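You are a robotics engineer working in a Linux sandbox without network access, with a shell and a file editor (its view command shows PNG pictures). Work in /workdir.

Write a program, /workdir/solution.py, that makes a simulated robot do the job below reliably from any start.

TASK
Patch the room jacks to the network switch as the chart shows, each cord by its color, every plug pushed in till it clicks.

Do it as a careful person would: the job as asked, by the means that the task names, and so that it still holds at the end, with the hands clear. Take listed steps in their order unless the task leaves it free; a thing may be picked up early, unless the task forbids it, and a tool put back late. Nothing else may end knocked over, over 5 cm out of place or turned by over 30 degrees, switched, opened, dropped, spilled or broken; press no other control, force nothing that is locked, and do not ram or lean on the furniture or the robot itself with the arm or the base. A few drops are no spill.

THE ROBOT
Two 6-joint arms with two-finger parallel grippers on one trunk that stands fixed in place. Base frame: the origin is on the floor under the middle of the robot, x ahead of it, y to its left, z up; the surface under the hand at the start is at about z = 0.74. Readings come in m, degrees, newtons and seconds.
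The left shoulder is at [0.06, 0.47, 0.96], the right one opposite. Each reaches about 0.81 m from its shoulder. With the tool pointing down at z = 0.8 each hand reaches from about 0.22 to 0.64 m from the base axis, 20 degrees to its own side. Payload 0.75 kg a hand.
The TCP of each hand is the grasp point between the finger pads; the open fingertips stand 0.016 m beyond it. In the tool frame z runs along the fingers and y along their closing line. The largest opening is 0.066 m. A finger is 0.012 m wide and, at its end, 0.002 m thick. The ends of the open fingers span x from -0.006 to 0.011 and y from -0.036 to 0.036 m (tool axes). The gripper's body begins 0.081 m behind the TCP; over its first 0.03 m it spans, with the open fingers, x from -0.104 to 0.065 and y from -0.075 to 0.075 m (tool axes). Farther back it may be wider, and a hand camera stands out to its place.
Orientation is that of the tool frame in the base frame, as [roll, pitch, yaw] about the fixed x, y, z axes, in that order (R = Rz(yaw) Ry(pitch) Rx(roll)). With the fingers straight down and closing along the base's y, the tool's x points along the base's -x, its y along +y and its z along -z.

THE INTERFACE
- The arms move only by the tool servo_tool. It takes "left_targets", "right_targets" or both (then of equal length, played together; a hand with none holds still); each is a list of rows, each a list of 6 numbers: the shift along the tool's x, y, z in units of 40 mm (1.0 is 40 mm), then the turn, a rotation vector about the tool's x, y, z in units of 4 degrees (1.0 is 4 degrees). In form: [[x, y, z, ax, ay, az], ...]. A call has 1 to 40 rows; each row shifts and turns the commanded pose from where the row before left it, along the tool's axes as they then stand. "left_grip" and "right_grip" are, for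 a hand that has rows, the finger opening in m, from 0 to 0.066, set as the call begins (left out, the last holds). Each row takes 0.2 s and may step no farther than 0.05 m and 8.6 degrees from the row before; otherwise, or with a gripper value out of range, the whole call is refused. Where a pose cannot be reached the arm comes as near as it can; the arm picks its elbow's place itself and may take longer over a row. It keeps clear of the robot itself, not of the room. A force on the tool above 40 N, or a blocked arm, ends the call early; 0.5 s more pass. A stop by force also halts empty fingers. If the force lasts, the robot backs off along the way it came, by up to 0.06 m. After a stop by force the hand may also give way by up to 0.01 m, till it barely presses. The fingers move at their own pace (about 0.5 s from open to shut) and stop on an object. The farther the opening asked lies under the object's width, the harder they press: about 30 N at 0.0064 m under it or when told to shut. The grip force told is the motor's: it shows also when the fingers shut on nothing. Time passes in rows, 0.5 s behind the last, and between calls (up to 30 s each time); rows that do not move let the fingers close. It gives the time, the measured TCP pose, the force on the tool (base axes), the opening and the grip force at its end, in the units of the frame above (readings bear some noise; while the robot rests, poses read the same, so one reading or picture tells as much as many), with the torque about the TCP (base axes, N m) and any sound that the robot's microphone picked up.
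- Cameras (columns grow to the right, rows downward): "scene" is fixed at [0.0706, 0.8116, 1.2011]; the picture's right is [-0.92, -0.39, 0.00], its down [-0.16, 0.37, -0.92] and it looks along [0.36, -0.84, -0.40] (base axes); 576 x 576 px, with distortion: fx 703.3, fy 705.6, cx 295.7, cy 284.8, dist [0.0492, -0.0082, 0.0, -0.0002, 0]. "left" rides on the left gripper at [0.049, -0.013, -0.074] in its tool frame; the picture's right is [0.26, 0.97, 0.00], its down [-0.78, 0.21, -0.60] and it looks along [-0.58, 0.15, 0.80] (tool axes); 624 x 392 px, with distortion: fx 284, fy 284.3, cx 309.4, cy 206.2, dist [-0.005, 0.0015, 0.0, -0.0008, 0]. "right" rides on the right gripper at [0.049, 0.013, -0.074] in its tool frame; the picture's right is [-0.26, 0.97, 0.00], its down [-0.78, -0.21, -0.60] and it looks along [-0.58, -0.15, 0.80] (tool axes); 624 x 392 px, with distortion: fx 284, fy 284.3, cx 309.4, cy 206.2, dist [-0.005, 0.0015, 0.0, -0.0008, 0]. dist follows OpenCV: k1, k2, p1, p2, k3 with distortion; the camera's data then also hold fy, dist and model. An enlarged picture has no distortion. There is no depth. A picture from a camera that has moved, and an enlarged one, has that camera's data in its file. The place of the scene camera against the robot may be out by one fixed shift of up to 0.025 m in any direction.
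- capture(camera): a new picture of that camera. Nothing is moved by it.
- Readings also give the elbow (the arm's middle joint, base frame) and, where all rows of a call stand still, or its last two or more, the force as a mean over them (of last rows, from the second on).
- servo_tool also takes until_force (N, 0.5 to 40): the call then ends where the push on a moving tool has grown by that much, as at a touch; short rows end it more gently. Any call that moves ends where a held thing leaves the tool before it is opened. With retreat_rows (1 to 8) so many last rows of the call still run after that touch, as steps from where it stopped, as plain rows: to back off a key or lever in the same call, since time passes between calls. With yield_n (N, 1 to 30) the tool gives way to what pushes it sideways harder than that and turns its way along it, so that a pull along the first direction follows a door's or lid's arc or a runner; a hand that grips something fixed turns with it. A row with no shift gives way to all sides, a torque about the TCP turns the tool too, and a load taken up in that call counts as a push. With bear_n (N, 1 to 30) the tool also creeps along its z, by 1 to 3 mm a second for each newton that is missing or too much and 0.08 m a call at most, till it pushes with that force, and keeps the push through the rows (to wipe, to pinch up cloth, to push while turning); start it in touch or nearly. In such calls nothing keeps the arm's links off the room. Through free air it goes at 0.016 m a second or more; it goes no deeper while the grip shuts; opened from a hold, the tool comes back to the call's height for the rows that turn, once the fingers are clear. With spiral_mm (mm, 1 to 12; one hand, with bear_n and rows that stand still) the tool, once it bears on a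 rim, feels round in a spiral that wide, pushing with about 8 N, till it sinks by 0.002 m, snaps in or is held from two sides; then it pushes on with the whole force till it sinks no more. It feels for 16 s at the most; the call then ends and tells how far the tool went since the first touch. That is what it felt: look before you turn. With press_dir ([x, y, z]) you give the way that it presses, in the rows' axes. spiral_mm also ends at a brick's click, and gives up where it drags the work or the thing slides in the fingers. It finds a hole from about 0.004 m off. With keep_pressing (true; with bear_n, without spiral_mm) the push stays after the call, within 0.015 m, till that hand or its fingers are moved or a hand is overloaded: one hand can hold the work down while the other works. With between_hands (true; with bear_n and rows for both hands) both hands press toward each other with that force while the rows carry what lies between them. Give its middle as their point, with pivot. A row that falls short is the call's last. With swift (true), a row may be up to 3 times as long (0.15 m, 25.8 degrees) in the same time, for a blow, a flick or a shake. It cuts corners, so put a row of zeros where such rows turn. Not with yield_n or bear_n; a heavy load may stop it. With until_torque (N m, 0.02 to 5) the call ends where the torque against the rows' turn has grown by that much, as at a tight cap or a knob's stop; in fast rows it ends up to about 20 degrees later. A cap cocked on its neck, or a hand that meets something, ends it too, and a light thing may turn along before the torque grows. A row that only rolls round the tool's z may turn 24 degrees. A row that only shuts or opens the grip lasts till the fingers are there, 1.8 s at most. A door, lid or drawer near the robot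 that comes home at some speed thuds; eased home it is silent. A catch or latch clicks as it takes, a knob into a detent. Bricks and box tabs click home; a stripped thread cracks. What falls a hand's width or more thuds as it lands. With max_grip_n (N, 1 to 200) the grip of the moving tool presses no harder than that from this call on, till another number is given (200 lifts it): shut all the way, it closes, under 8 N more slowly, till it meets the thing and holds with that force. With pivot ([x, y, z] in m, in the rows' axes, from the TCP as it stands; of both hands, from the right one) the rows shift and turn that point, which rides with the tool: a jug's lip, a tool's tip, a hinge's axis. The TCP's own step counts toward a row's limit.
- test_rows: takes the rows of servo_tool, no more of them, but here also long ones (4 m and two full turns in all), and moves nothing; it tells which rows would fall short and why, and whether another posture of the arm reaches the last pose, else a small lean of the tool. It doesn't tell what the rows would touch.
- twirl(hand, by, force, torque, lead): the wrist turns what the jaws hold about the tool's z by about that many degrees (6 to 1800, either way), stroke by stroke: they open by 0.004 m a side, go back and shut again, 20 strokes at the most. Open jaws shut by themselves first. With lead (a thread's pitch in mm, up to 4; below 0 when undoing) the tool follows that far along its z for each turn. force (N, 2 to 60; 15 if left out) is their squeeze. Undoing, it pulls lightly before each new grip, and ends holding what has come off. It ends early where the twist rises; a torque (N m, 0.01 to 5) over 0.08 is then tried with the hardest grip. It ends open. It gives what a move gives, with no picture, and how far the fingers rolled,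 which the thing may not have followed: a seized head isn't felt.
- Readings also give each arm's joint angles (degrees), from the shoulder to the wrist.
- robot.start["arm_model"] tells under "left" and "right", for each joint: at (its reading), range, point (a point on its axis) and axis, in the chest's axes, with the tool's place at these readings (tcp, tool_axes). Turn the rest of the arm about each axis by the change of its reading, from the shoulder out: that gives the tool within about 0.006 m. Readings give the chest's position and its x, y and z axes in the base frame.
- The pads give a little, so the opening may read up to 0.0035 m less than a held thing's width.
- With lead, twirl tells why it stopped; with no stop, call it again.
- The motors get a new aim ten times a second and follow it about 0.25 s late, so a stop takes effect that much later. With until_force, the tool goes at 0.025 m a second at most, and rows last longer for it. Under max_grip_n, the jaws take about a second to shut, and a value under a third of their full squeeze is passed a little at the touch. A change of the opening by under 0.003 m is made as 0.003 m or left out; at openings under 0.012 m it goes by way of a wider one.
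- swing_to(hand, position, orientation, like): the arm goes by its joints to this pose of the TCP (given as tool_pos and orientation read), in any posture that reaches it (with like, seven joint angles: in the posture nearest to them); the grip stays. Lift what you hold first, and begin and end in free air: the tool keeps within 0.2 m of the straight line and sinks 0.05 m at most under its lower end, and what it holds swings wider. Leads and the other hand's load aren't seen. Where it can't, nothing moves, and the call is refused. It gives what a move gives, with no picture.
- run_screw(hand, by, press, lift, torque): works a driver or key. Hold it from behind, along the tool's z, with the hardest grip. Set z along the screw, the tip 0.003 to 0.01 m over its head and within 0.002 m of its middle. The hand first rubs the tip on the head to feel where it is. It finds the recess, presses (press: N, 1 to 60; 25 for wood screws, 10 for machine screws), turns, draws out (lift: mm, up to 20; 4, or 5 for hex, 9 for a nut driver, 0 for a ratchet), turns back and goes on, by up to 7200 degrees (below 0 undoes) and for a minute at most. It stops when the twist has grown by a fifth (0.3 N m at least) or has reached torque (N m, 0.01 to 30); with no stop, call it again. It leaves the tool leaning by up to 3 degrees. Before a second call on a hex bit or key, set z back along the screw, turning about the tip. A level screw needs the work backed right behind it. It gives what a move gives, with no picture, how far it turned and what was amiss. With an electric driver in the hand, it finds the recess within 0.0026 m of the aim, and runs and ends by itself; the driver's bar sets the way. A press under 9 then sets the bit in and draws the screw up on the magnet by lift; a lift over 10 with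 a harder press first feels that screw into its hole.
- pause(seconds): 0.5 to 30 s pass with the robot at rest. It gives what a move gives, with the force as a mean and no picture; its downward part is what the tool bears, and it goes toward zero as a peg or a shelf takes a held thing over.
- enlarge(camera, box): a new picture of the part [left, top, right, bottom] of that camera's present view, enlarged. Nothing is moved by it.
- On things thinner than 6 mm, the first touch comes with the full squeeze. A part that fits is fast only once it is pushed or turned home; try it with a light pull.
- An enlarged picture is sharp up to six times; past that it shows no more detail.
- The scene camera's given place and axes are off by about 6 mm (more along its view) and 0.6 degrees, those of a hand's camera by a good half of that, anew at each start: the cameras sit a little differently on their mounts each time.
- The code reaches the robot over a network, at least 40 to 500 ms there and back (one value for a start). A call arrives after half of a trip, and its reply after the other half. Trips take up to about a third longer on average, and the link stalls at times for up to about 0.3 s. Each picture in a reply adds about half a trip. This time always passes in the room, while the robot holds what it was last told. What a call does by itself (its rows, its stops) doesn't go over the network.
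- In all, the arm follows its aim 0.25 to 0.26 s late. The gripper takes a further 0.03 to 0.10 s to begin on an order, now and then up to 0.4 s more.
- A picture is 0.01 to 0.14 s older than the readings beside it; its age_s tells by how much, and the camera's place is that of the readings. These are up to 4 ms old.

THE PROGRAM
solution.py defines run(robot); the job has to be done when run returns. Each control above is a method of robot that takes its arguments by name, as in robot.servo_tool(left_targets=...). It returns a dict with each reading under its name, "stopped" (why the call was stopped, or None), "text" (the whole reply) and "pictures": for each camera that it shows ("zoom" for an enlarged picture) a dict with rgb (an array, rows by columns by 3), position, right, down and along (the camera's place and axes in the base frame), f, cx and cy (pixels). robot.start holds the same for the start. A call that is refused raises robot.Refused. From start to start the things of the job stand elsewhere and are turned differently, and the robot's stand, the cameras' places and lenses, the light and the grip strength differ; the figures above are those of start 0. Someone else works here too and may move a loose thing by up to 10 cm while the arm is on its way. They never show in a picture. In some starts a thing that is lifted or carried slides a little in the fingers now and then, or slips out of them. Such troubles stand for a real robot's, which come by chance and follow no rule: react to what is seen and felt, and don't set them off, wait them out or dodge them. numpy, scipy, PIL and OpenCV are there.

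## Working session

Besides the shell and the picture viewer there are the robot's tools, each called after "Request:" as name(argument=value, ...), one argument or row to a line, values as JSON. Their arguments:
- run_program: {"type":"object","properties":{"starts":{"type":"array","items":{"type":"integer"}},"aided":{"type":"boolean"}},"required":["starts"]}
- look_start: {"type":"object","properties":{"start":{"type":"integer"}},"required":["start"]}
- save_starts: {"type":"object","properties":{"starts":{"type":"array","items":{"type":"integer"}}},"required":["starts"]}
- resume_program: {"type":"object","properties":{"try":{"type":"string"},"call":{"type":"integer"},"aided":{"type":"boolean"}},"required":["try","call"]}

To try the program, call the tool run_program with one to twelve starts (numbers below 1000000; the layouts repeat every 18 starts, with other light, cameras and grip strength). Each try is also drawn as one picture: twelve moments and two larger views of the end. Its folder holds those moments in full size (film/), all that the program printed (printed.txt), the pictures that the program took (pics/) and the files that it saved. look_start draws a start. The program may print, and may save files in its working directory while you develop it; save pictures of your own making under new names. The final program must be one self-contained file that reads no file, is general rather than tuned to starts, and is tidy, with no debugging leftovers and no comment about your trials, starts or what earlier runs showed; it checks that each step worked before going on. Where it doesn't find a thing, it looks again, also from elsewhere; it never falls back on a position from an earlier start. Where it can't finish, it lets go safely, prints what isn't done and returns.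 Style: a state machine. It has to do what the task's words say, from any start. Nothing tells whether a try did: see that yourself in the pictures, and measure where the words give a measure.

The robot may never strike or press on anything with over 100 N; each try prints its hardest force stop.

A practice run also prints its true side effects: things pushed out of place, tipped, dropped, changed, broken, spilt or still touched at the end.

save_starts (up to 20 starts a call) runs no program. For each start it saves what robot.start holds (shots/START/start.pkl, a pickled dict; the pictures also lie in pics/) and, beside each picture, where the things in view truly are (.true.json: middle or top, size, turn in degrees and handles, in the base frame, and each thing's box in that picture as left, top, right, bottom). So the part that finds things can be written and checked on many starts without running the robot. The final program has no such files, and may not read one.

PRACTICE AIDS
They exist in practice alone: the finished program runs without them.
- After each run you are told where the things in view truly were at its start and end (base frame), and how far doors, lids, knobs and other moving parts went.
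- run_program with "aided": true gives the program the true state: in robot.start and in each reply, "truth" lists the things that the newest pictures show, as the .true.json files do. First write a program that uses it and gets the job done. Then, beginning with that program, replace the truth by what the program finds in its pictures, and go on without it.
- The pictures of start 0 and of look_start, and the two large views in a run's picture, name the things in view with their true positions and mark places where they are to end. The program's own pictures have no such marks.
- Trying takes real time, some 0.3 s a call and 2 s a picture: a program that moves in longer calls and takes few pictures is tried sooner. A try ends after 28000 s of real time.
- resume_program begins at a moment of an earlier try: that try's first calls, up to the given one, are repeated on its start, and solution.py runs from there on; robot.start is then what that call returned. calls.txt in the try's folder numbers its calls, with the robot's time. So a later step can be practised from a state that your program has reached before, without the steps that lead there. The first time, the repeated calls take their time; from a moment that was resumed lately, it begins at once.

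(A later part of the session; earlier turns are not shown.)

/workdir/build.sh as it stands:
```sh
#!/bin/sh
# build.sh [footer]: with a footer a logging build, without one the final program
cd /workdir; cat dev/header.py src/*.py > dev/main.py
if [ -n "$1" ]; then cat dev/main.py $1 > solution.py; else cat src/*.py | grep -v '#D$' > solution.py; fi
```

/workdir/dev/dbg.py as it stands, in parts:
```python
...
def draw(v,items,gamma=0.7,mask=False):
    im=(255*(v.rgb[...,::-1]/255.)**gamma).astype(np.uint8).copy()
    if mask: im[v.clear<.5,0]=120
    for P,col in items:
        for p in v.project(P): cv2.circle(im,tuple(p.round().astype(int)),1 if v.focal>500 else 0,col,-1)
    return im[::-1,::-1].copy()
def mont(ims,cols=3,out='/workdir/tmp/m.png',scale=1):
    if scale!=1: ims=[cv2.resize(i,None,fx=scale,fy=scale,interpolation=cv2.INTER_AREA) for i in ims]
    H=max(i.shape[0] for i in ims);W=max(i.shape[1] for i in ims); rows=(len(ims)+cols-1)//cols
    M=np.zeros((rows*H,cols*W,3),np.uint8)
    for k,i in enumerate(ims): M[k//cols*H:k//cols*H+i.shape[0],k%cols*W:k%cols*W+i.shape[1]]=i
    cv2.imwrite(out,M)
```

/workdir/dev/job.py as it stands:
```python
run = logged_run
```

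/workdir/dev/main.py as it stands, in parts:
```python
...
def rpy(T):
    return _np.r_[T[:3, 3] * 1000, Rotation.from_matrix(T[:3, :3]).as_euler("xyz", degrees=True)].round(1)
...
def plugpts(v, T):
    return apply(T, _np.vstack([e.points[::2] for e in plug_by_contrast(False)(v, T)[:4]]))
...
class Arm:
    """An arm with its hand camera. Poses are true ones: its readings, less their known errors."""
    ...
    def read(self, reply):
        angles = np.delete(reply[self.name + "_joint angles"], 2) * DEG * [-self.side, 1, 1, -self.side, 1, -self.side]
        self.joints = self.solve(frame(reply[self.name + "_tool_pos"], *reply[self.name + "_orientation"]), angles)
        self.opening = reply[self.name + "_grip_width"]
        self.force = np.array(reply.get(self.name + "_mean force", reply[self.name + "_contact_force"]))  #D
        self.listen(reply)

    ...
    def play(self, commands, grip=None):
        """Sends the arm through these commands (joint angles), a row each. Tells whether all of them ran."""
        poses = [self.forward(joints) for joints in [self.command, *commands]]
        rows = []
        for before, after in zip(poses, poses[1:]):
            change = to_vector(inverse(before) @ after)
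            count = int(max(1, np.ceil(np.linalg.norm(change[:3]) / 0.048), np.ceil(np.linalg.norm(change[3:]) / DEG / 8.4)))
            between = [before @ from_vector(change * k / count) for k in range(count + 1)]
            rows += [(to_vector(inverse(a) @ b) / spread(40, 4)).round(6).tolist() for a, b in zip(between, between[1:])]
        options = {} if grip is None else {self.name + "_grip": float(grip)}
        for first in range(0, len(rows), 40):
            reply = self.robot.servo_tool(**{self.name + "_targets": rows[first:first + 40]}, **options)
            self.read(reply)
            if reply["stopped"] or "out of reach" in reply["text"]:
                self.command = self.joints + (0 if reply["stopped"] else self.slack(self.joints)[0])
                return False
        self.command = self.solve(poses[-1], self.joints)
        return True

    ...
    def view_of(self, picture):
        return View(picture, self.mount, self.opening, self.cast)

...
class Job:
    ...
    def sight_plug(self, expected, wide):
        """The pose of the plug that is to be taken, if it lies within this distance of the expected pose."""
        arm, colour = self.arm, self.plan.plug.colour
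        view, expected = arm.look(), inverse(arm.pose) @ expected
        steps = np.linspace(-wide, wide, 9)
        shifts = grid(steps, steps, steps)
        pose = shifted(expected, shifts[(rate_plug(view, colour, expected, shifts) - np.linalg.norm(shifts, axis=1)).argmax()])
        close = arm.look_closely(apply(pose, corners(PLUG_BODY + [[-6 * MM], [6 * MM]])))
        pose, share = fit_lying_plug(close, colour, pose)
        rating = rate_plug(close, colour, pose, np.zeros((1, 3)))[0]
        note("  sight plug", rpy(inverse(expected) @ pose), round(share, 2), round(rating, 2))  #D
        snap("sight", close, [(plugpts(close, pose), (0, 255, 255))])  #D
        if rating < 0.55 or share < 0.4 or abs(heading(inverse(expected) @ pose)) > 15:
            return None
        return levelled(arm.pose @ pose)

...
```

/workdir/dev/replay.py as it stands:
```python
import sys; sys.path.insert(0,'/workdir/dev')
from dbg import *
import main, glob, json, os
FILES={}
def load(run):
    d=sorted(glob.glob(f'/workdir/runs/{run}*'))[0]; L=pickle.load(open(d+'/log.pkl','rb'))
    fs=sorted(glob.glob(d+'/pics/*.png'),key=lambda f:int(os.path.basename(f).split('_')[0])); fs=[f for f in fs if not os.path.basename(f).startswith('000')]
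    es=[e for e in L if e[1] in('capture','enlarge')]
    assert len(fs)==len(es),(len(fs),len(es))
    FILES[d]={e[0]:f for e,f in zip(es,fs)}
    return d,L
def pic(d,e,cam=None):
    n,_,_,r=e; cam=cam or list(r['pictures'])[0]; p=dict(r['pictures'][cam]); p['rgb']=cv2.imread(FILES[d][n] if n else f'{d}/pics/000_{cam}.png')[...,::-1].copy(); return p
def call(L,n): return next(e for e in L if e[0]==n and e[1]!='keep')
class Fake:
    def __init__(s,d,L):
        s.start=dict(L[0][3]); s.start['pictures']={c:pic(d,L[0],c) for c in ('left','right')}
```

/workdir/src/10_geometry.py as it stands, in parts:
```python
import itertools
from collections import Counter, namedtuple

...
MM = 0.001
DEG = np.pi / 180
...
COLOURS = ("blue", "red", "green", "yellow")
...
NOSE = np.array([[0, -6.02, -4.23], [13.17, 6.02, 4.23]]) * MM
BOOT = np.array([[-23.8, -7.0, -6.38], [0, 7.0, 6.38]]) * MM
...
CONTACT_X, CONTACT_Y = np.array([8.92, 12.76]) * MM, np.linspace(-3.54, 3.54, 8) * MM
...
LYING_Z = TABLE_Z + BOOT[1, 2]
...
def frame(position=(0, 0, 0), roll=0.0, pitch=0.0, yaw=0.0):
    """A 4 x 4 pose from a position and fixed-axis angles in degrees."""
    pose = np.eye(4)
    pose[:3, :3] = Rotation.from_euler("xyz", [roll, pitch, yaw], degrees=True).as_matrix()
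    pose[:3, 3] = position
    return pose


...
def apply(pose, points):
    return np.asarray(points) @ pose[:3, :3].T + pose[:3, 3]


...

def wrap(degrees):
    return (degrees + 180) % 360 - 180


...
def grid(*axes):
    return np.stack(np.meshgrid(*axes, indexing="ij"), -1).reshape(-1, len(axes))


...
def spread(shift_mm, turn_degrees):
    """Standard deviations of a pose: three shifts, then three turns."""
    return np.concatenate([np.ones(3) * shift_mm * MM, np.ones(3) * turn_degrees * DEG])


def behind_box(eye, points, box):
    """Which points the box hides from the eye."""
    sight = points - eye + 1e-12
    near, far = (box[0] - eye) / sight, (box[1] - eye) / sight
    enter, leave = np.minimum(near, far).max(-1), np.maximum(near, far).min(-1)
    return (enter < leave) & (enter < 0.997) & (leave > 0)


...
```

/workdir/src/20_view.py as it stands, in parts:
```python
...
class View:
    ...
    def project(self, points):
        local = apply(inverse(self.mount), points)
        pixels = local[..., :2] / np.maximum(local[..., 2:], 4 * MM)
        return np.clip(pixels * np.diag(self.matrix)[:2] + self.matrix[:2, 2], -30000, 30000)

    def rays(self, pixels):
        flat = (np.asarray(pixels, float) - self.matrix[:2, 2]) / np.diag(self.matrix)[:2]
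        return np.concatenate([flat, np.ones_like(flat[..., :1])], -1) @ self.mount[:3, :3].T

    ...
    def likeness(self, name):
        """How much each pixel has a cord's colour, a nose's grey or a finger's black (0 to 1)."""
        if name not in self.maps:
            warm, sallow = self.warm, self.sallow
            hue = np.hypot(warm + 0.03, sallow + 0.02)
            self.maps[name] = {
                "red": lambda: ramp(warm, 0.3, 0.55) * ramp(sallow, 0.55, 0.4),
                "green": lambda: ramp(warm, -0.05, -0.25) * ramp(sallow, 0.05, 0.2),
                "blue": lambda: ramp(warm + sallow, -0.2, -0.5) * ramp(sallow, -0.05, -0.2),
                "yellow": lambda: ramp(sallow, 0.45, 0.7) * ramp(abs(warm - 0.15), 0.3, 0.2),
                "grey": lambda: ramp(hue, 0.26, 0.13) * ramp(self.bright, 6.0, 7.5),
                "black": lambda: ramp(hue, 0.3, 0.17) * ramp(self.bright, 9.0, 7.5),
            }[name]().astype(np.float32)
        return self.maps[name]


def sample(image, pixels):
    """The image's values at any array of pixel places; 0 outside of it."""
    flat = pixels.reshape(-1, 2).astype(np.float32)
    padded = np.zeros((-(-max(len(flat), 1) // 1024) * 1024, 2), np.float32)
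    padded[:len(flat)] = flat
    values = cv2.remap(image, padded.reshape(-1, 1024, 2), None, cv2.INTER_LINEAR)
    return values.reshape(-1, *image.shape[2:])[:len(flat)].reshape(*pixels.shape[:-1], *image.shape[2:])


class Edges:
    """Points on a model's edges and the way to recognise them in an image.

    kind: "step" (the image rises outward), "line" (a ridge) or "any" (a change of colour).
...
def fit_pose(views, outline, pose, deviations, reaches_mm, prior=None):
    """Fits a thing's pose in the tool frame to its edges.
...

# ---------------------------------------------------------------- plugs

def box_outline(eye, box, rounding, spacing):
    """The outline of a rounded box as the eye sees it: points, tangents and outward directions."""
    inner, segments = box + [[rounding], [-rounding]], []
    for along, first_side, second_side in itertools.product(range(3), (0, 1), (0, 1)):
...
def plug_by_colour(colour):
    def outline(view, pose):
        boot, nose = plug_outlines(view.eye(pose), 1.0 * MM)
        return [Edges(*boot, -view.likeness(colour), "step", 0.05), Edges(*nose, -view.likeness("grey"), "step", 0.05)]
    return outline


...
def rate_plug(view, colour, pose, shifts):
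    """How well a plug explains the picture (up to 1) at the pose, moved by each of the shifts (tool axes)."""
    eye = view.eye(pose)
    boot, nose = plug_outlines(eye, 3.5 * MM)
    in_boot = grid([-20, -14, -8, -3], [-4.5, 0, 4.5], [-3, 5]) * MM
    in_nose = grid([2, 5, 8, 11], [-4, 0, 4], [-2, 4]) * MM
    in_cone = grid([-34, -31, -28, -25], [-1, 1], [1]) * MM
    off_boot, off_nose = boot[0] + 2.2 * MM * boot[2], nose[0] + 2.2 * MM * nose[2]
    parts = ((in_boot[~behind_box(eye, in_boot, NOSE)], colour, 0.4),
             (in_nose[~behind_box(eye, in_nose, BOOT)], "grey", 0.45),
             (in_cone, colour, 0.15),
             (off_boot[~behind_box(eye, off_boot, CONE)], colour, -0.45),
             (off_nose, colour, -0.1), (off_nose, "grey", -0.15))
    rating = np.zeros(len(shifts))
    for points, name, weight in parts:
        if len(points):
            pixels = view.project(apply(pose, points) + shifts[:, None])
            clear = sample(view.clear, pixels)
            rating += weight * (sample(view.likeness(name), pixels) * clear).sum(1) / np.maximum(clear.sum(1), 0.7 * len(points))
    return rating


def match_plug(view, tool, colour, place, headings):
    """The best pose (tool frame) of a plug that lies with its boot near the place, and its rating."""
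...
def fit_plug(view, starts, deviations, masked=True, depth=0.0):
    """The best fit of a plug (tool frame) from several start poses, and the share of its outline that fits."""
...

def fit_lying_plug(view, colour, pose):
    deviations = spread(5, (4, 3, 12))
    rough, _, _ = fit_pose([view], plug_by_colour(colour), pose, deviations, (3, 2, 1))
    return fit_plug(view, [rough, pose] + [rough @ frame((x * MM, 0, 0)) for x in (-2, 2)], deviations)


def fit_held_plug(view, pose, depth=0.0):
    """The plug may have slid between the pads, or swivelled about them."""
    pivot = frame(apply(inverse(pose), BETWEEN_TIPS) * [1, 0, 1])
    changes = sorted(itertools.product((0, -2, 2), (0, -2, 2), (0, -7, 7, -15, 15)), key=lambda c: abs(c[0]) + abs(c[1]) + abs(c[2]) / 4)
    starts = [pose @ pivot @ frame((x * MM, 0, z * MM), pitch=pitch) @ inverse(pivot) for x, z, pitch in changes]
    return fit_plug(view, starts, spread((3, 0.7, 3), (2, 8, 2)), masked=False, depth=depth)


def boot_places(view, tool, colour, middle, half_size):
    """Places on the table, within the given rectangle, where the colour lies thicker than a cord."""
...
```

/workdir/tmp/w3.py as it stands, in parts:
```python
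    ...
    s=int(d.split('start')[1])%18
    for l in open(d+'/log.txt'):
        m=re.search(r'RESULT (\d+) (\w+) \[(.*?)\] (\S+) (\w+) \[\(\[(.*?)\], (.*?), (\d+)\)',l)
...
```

View /workdir/tmp/m.png

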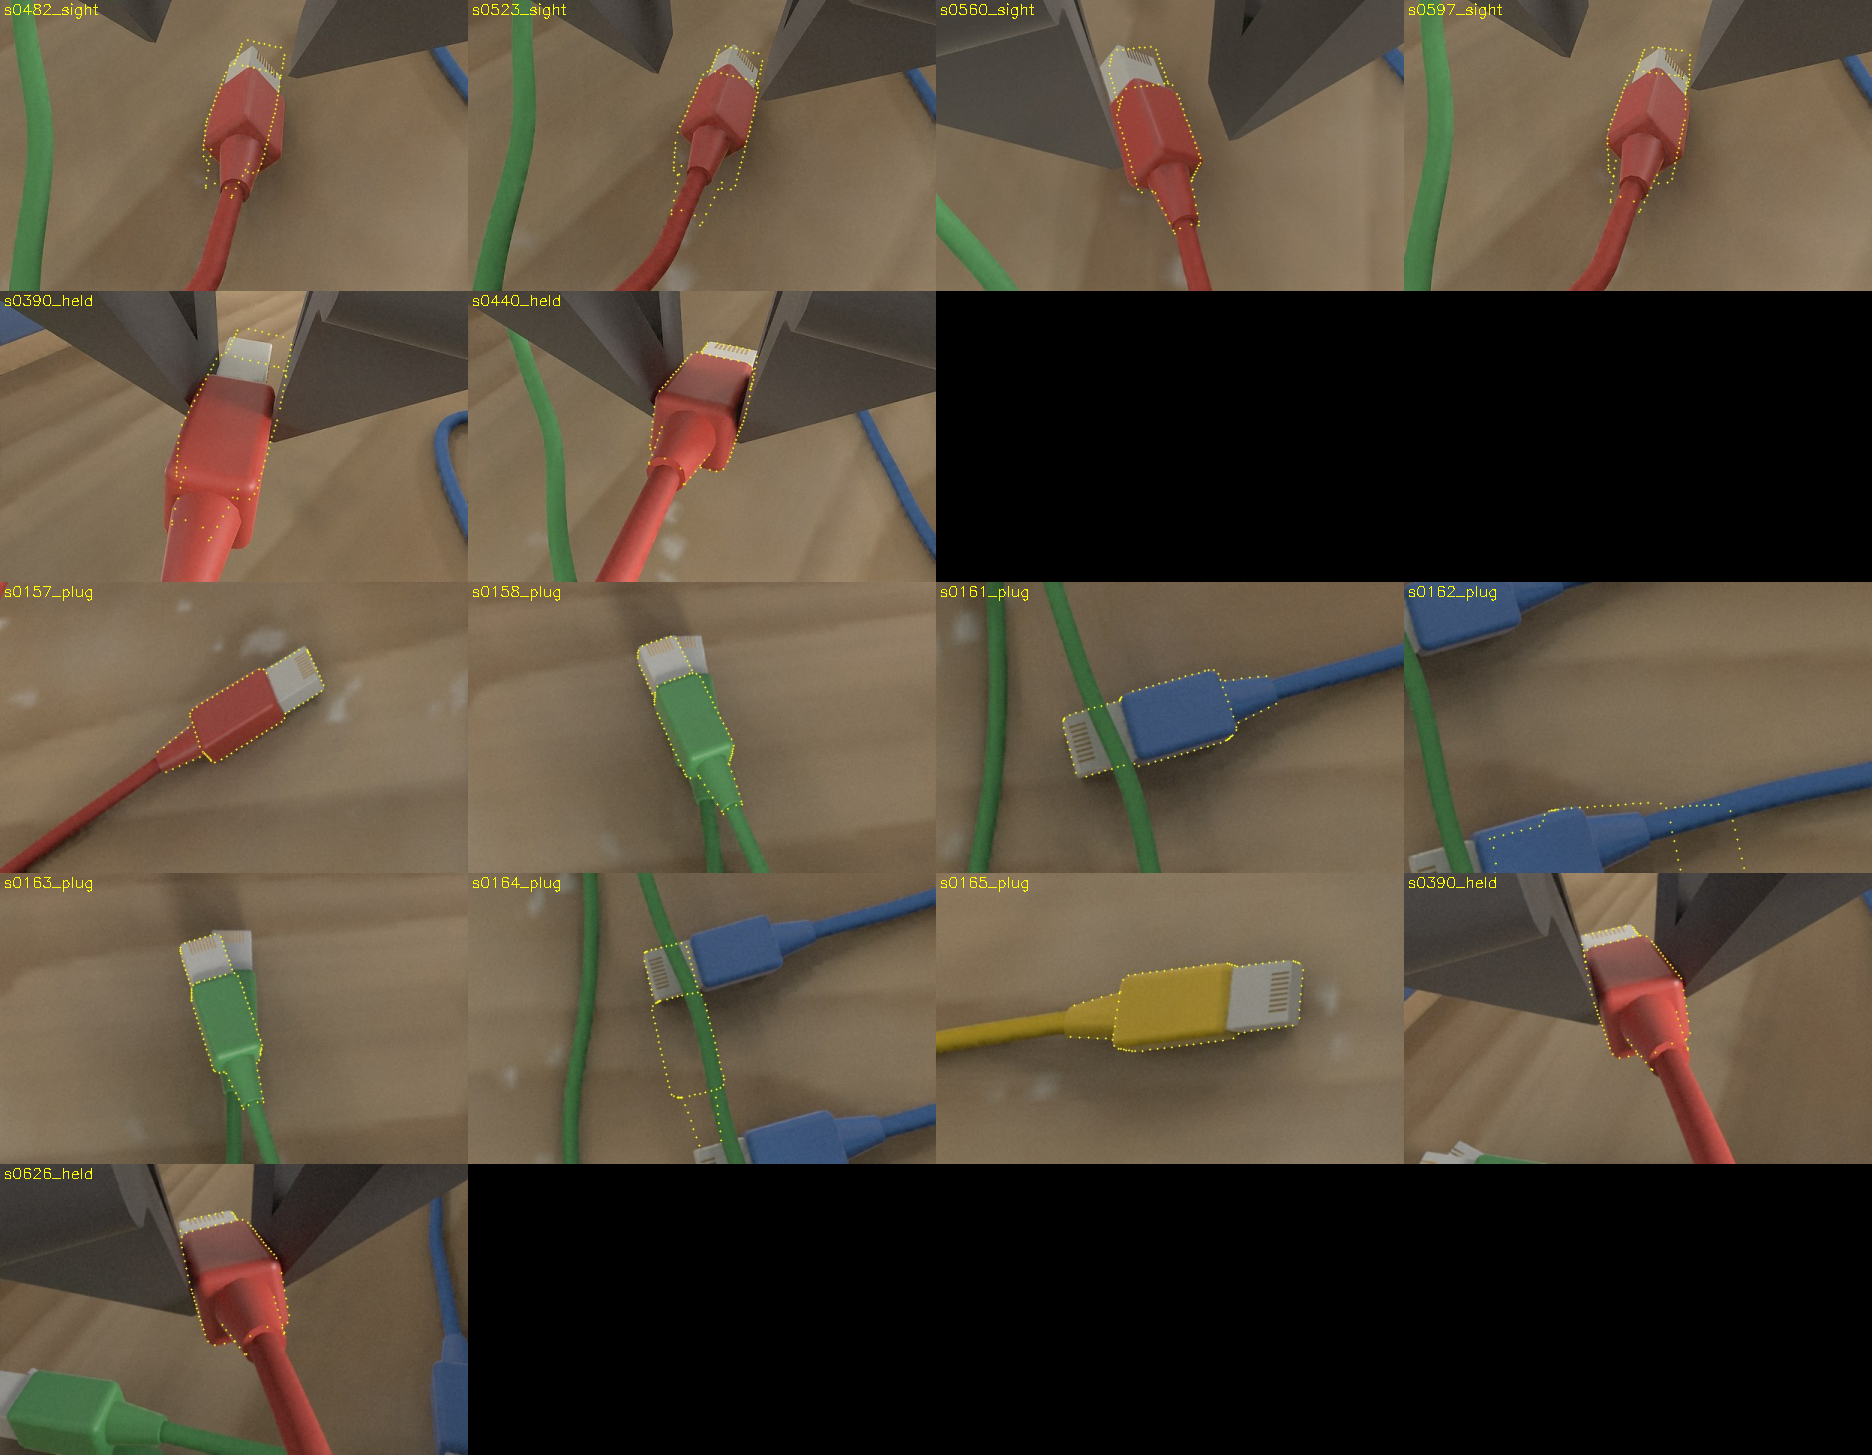

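```bash
cd /workdir; python3 - <<'E'
def sub(s,a,b,n=1):
    assert s.count(a)>=1,a
    return s.replace(a,b) if n==0 else s.replace(a,b,n)
def between(s,a,b,new):
    i=s.index(a); j=s.index(b,i) if b else len(s); return s[:i]+new+s[j:]
p='src/10_geometry.py'; s=open(p).read()
s=sub(s,'import itertools\nfrom collections import Counter, namedtuple','import copy\nimport itertools\nfrom collections import namedtuple')
s=sub(s,'def wrap(degrees):','''def roll_of(pose):
    return np.arctan2(pose[2, 1], pose[2, 2]) / DEG


def wrap(degrees):''')
open(p,'w').write(s)

p='src/20_view.py'; s=open(p).read()
s=sub(s,'''        return self.maps[name]

''','''        return self.maps[name]

    def cords(self, colours):
        """1 where the picture shows something of these colours that is as thick as a cord."""
        coloured = np.maximum.reduce([self.likeness(colour) for colour in colours]) > 0.5
        size = 2 * int(0.5 + 0.004 * self.focal) + 1
        return cv2.morphologyEx(coloured.astype(np.uint8), cv2.MORPH_OPEN, np.ones((size, size), np.uint8)).astype(np.float32)

    def of_colour(self, colour):
        """This view with what lies behind cords of other colours out of sight."""
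        view = copy.copy(self)
        view.clear = self.clear * (1 - cv2.dilate(self.cords(set(COLOURS) - {colour}), np.ones((3, 3), np.uint8)))
        return view

''')
s=sub(s,'np.maximum(clear.sum(1), 0.7 * len(points))','np.maximum(clear.sum(1), 0.55 * len(points))')
s=between(s,'def fit_lying_plug(','def fit_held_plug(','''def contact_contrast(view, pose):
    """How strongly the contacts' stripes show on the top of the nose; None if that isn't in sight."""
    across = np.linspace(-4, 4, 49) * MM
    points = grid(np.linspace(9.6, 12.2, 5) * MM, across, [NOSE[1, 2]])
    eye, pixels = view.eye(pose), view.project(apply(pose, points))
    hidden = behind_box(eye, points, BOOT) | (sample(view.clear, pixels) < 0.5)
    stripe = np.linalg.norm(pixels[6] - pixels[0])
    if eye[2] < 0.3 * np.linalg.norm(eye) or stripe < 3.5 or hidden.mean() > 0.6:
        return None
    tone = sample(view.tone[..., 2], pixels).reshape(5, -1)
    window = np.hanning(len(across)) * ~hidden.reshape(5, -1)
    mean = (tone * window).sum() / window.sum()
    waves = np.exp(2j * np.pi * across / (CONTACT_Y[1] - CONTACT_Y[0]))
    return 2 * abs(((tone - mean) * window * waves).sum(1)).sum() / window.sum() / mean


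def right_way_round(view, pose):
    """The outline of a plug is the same upside down; its contacts tell which way it lies."""
    flipped = pose @ frame(roll=180)
    top, bottom = contact_contrast(view, pose), contact_contrast(view, flipped)
    return flipped if (top is not None and top < LEAST_CONTACT_CONTRAST) or (bottom or 0) > LEAST_CONTACT_CONTRAST else pose


def fit_lying_plug(view, colour, pose):
    """The pose of a plug that may lie rolled from the given pose, and the share of its outline that fits."""
    best = (pose, 0.0)
    for roll in (0, 30, -30, 60, -60, 90):
        start, deviations = pose @ frame(roll=roll), spread(5, (10 if roll else 5, 5, 12))
        rough, _, _ = fit_pose([view], plug_by_colour(colour), start, deviations, (3, 2, 1))
        fit, share = fit_plug(view, [rough, start] + [rough @ frame((x * MM, 0, 0)) for x in (-2, 2)], deviations)
        if share > best[1] + 0.08 * (roll != 0):
            best = (fit, share)
        if best[1] > 0.7:
            break
    return right_way_round(view, best[0]), best[1]


''')
s=sub(s,'# ---------------------------------------------------------------- plugs\n','# ---------------------------------------------------------------- plugs\n\nLEAST_CONTACT_CONTRAST = 0.015\n\n')
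open(p,'w').write(s)
E
./build.sh dev/job.py; cat > tmp/w4.py <<'E'
# refit logged zooms of lying plugs (24: 'plug'/'sight plug'), starting from a colour match
import sys,re; sys.path.insert(0,'/workdir/dev')
from replay import *
ims=[]
for arg in sys.argv[1:]:
    run,ns=arg.split(':'); d,L=load(run); F=Fake(d,L); A={n:Arm(F,n) for n in('left','right')}; log=open(d+'/log.txt').read().split('\n')
    for n in map(int,ns.split(',')):
        e=call(L,n); h=e[2]['camera']; a=A[h]; r=[x for x in L if x[0]<n and x[1]=='servo_tool'][-1][3]; a.read(r)
        a.errors=[x for x in L if x[1]=='keep' and x[2]=='table' and x[0]>n-60][0][3][4][h=='right']
        line=[l for l in log if l.startswith(f'[{n}]') and ' plug ' in l][0]
        col=line.split()[2] if 'sight' not in line else [l for l in log if ' PLAN ' in l and int(l[1:].split(']')[0])<=n][-1].split()[3]
        v=a.view_of(pic(d,e)).of_colour(col); t=time.time()
        o=apply(a.pose,v.mount[:3,3]); ray=a.pose[:3,:3]@v.rays(v.size/2); c=o+ray*(LYING_Z-o[2])/ray[2]
        pl=boot_places(v,a.pose,col,c[:2],(.03,.03))
        if not pl: print(n,'no place'); continue
        pose,rt=max((match_plug(v,a.pose,col,q,range(0,360,10)) for q in pl),key=lambda x:x[1]); t1=time.time()-t
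        pose,sh=fit_lying_plug(v,col,pose); rt2=rate_plug(v,col,pose,np.zeros((1,3)))[0]; cc=contact_contrast(v,pose)
        print(run,n,col,rpy(a.pose@pose).round(),'match %.2f share %.2f rate %.2f'%(rt,sh,rt2),cc and round(cc,3),'%.1f %.1f'%(t1,time.time()-t),'| old',line[-10:])
        im=draw(v,[(plugpts(v,pose),(0,255,255))],mask=True); cv2.putText(im,f'{n} roll {roll_of(a.pose@pose):.0f}',(3,24),0,.8,(0,255,255),2); ims.append(im)
mont(ims,5,scale=.6)
E
grep -E " plug " runs/024_start19/log.txt | awk -F'[][]' '$2>490 && $2<662 {printf "%s,",$2}'; echo; grep -E " plug red" runs/024_start24/log.txt | awk -F'[][]' '$2>440 && $2<500 {printf "%s,",$2}'
```

```text
495,498,499,500,503,506,509,574,575,578,579,584,587,587,593,596,597,602,605,608,616,619,620,625,628,628,634,637,638,641,644,647,647,653,656,657,660,
447,450,454,460,488,
```

```bash
cd /workdir && ls -la . src dev tmp | head -150 && wc -l src/* && cat build.sh
```

```text
.:
total 132
drwxr-xr-x 10 agent agent  4096 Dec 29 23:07 .
drwxr-xr-x 22 root  root   4096 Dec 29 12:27 ..
-rwxr-xr-x  1 agent agent   253 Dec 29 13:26 build.sh
drwxr-xr-x  3 agent agent  4096 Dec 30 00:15 dev
drwxr-xr-x  4 agent agent  4096 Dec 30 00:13 old
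drwxr-xr-x  2 agent agent  4096 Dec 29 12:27 pics
drwxr-xr-x 53 agent agent  4096 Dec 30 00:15 runs
drwxr-xr-x 20 agent agent  4096 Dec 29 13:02 shots
-rw-r--r--  1 agent agent 87061 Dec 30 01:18 solution.py
drwxr-xr-x  2 agent agent  4096 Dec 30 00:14 src
drwxr-xr-x  3 agent agent  4096 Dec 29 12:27 start0
drwxr-xr-x  3 agent agent  4096 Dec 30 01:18 tmp

dev:
total 212
drwxr-xr-x  3 agent agent  4096 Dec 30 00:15 .
drwxr-xr-x 10 agent agent  4096 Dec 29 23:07 ..
drwxr-xr-x  2 agent agent  4096 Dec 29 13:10 __pycache__
-rw-r--r--  1 agent agent  2410 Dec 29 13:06 base.py
-rw-r--r--  1 agent agent  1076 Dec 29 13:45 dbg.py
-rw-r--r--  1 agent agent  2746 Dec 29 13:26 e1.py
-rw-r--r--  1 agent agent  1354 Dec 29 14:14 e10.py
-rw-r--r--  1 agent agent  1508 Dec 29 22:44 e11.py
-rw-r--r--  1 agent agent  3661 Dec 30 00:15 e12.py
-rw-r--r--  1 agent agent   678 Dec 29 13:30 e2.py
-rw-r--r--  1 agent agent  6954 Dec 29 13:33 e3.py
-rw-r--r--  1 agent agent  6466 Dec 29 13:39 e4.py
-rw-r--r--  1 agent agent  7132 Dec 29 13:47 e5.py
-rw-r--r--  1 agent agent  7494 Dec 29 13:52 e6.py
-rw-r--r--  1 agent agent  1286 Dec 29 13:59 e7.py
-rw-r--r--  1 agent agent  1372 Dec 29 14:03 e8.py
-rw-r--r--  1 agent agent  1786 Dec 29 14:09 e9.py
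-rw-r--r--  1 agent agent  2463 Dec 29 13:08 geo.py
-rw-r--r--  1 agent agent  3192 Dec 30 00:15 header.py
-rw-r--r--  1 agent agent    17 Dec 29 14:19 job.py
-rw-r--r--  1 agent agent  1492 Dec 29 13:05 kin.py
-rw-r--r--  1 agent agent  4749 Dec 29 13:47 lib3.py
-rw-r--r--  1 agent agent 87044 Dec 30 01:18 main.py
-rw-r--r--  1 agent agent  4718 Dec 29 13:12 plugfit0.py
-rw-r--r--  1 agent agent  1983 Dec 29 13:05 reach.py
-rw-r--r--  1 agent agent   924 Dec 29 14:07 replay.py

src:
total 100
drwxr-xr-x  2 agent agent  4096 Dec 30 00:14 .
drwxr-xr-x 10 agent agent  4096 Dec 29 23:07 ..
-rw-r--r--  1 agent agent  4997 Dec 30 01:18 10_geometry.py
-rw-r--r--  1 agent agent 30508 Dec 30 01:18 20_view.py
-rw-r--r--  1 agent agent 13431 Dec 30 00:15 30_arm.py
-rw-r--r--  1 agent agent 15324 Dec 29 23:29 40_plan.py
-rw-r--r--  1 agent agent 19592 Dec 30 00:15 50_job.py

tmp:
total 13468
drwxr-xr-x  3 agent agent    4096 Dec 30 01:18 .
drwxr-xr-x 10 agent agent    4096 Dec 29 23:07 ..
-rw-r--r--  1 agent agent   48198 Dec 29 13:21 D.pkl
-rw-r--r--  1 agent agent  724388 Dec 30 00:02 a.png
-rw-r--r--  1 agent agent  473071 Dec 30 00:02 b.png
-rw-r--r--  1 agent agent     957 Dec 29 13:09 ba.pkl
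-rw-r--r--  1 agent agent  381565 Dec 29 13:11 c.png
-rw-r--r--  1 agent agent    6121 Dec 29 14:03 f.py
-rw-r--r--  1 agent agent    1171 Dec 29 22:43 j.py
-rw-r--r--  1 agent agent    1400 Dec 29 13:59 k.py
drwxr-xr-x  2 agent agent    4096 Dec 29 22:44 keep22
-rw-r--r--  1 agent agent 2395672 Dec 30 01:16 m.png
-rw-r--r--  1 agent agent     835 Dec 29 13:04 m.py
-rw-r--r--  1 agent agent  965969 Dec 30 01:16 m1.png
-rw-r--r--  1 agent agent    1326 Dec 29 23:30 o1.txt
-rw-r--r--  1 agent agent    1135 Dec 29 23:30 o2.txt
-rwxr-xr-x  1 agent agent    1052 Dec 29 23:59 s.sh
-rw-r--r--  1 agent agent 2982466 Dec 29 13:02 scenes0.png
-rw-r--r--  1 agent agent 2901791 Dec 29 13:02 scenes1.png
-rw-r--r--  1 agent agent 2736091 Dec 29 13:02 scenes2.png
-rw-r--r--  1 agent agent     599 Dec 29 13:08 t1.py
-rw-r--r--  1 agent agent    1780 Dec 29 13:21 t10.py
-rw-r--r--  1 agent agent    1296 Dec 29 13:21 t11.py
-rw-r--r--  1 agent agent     710 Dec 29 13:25 t12.py
-rw-r--r--  1 agent agent     724 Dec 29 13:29 t13.py
-rw-r--r--  1 agent agent    3834 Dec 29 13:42 t14.py
-rw-r--r--  1 agent agent     907 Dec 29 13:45 t15.py
-rw-r--r--  1 agent agent    2916 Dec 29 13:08 t2.py
-rw-r--r--  1 agent agent     630 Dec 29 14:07 t20.py
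-rw-r--r--  1 agent agent    1516 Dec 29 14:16 t21.py
-rw-r--r--  1 agent agent    1462 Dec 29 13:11 t3.py
-rw-r--r--  1 agent agent    1652 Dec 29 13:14 t4.py
-rw-r--r--  1 agent agent     793 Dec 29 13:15 t5.py
-rw-r--r--  1 agent agent    2027 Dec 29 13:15 t6.py
-rw-r--r--  1 agent agent     597 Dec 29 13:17 t7.py
-rw-r--r--  1 agent agent    2076 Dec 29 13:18 t8.py
-rw-r--r--  1 agent agent    1698 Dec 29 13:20 t9.py
-rw-r--r--  1 agent agent    1191 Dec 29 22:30 u1.py
-rw-r--r--  1 agent agent    1443 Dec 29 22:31 u2.py
-rw-r--r--  1 agent agent     317 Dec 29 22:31 u3.py
-rw-r--r--  1 agent agent    1704 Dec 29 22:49 u4.py
-rw-r--r--  1 agent agent    2182 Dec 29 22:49 u5.py
-rw-r--r--  1 agent agent    1910 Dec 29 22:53 u6.py
-rw-r--r--  1 agent agent    2305 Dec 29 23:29 v1.py
-rw-r--r--  1 agent agent    1492 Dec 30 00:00 v2.py
-rw-r--r--  1 agent agent    1305 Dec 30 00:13 w1.py
-rw-r--r--  1 agent agent    1023 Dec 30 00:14 w2.py
-rw-r--r--  1 agent agent     934 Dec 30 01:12 w3.py
-rw-r--r--  1 agent agent    1643 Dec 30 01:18 w4.py
  156 src/10_geometry.py
  571 src/20_view.py
  266 src/30_arm.py
  277 src/40_plan.py
  401 src/50_job.py
 1671 total
#!/bin/sh
# build.sh [footer]: with a footer a logging build, without one the final program
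cd /workdir; cat dev/header.py src/*.py > dev/main.py
if [ -n "$1" ]; then cat dev/main.py $1 > solution.py; else cat src/*.py | grep -v '#D$' > solution.py; fi
```

```bash
cd /workdir && cat src/00_*.py src/10_*.py
```

```text
import copy
import itertools
from collections import namedtuple

import cv2
import numpy as np
from scipy.ndimage import gaussian_filter1d
from scipy.spatial.transform import Rotation

MM = 0.001
DEG = np.pi / 180
TABLE_Z = 0.74
COLOURS = ("blue", "red", "green", "yellow")

# Panel frame: origin on the front faces, midway along the row of jacks; x into the jacks, z up.
ROOM_JACKS = 175 * MM - 30 * MM * np.arange(6)
SWITCH_JACKS = -55 * MM - 30 * MM * np.arange(5)
JACK_Y = np.concatenate([ROOM_JACKS, SWITCH_JACKS])
JACK_HALF = np.array([6.5, 4.53]) * MM
JACK_Z = TABLE_Z + 50 * MM
ALL_JACKS = range(len(JACK_Y))
BOX_BOTTOM, BOX_TOP, BOX_DEPTH, BOX_MARGIN = -30.3 * MM, 39.5 * MM, 75 * MM, 23 * MM
PLATE = np.array([[-10 * MM, -210 * MM, TABLE_Z - JACK_Z], [85 * MM, 210 * MM, BOX_BOTTOM]])
SEATED_DEPTH = 11.8 * MM

# Plug frame: origin where the nose meets the boot; x toward the tip, z toward the contacts.
NOSE = np.array([[0, -6.02, -4.23], [13.17, 6.02, 4.23]]) * MM
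BOOT = np.array([[-23.8, -7.0, -6.38], [0, 7.0, 6.38]]) * MM
CONE = np.array([[-36.4, -4.2, -4.2], [-23.8, 4.2, 4.2]]) * MM
CONE_RADII, CORD_RADIUS = np.array([2.87, 4.76]) * MM, 2.3 * MM
NOSE_ROUNDING, BOOT_ROUNDING = 0.54 * MM, 1.96 * MM
CONTACT_X, CONTACT_Y = np.array([8.92, 12.76]) * MM, np.linspace(-3.54, 3.54, 8) * MM

PLUG_BODY = np.array([[CONE[0, 0], *BOOT[0, 1:]], [NOSE[1, 0], *BOOT[1, 1:]]])
LYING_Z = TABLE_Z + BOOT[1, 2]
CORD_SPAN = 0.31

# A finger in tool axes, y counted outward from its pad.
TIP_FRONT = np.array([0, -0.1, 16]) * MM
TIP_BACK = np.array([9.6, -0.1, 16]) * MM
BETWEEN_TIPS = (TIP_FRONT + TIP_BACK) / 2 * [1, 0, 1]
FINGER_RIDGE = np.array([-16, 4.4, -30]) * MM
FINGER_PARTS = (
    np.array([[0, -0.1, 16], [9.8, -0.1, 16], [10.2, 2.5, 16], [0, 2.5, 16], [-16, 4.4, -30],
              [20, 5.4, -30], [21, 24, -28], [-16, 24, -28]]) * MM,
    np.array([[-16, 4.4, -30], [20, 5.4, -30], [21, 33, -24], [-16, 33, -24], [-20, 6, -62],
              [20, 8.4, -62], [20, 52, -62], [-20, 52, -62], [20, 46, -34], [-20, 46, -34]]) * MM,
)


# ---------------------------------------------------------------- frames

def frame(position=(0, 0, 0), roll=0.0, pitch=0.0, yaw=0.0):
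    """A 4 x 4 pose from a position and fixed-axis angles in degrees."""
    pose = np.eye(4)
    pose[:3, :3] = Rotation.from_euler("xyz", [roll, pitch, yaw], degrees=True).as_matrix()
    pose[:3, 3] = position
    return pose


def from_vector(vector):
    pose = np.eye(4)
    pose[:3, :3] = Rotation.from_rotvec(vector[3:]).as_matrix()
    pose[:3, 3] = vector[:3]
    return pose


def to_vector(pose):
    return np.concatenate([pose[:3, 3], Rotation.from_matrix(pose[:3, :3]).as_rotvec()])


def inverse(pose):
    result = np.eye(4)
    result[:3, :3] = pose[:3, :3].T
    result[:3, 3] = -pose[:3, :3].T @ pose[:3, 3]
    return result


def apply(pose, points):
    return np.asarray(points) @ pose[:3, :3].T + pose[:3, 3]


def shifted(pose, shift):
    result = pose.copy()
    result[:3, 3] += shift
    return result


def unit(vectors):
    return vectors / (np.linalg.norm(vectors, axis=-1, keepdims=True) + 1e-12)


def heading(pose):
    return np.arctan2(pose[1, 0], pose[0, 0]) / DEG


def roll_of(pose):
    return np.arctan2(pose[2, 1], pose[2, 2]) / DEG


def wrap(degrees):
    return (degrees + 180) % 360 - 180


def ramp(values, low, high):
    return np.clip((values - low) / (high - low), 0, 1)


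def grid(*axes):
    return np.stack(np.meshgrid(*axes, indexing="ij"), -1).reshape(-1, len(axes))


def corners(box):
    return grid(*np.asarray(box).T)


def slopes(function, place):
    """The function's derivatives by each coordinate of the place, one a row."""
    here = function(place)
    return np.array([(function(place + 1e-5 * axis) - here) / 1e-5 for axis in np.eye(len(place))])


def spread(shift_mm, turn_degrees):
    """Standard deviations of a pose: three shifts, then three turns."""
    return np.concatenate([np.ones(3) * shift_mm * MM, np.ones(3) * turn_degrees * DEG])


def behind_box(eye, points, box):
    """Which points the box hides from the eye."""
    sight = points - eye + 1e-12
    near, far = (box[0] - eye) / sight, (box[1] - eye) / sight
    enter, leave = np.minimum(near, far).max(-1), np.maximum(near, far).min(-1)
    return (enter < leave) & (enter < 0.997) & (leave > 0)


def distance_to_box(points, box):
    """Each point's distance from the box; below 0 inside of it."""
    beyond = abs(points - box.mean(0)) - (box[1] - box[0]) / 2
    return np.linalg.norm(np.maximum(beyond, 0), axis=-1) + np.minimum(beyond.max(-1), 0)


def distance(first, second):
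    return np.linalg.norm(first[:3, 3] - second[:3, 3])


def camera_pose(picture):
    u, _, v = np.linalg.svd(np.column_stack([picture["right"], picture["down"], picture["along"]]))
    pose = np.eye(4)
    pose[:3, :3], pose[:3, 3] = u @ v, picture["position"]
    return pose


def finger_points(points, side, opening):
    return (points + [0, opening / 2, 0]) * [1, side, 1]

cat: 'src/00_*.py': No such file or directory
```

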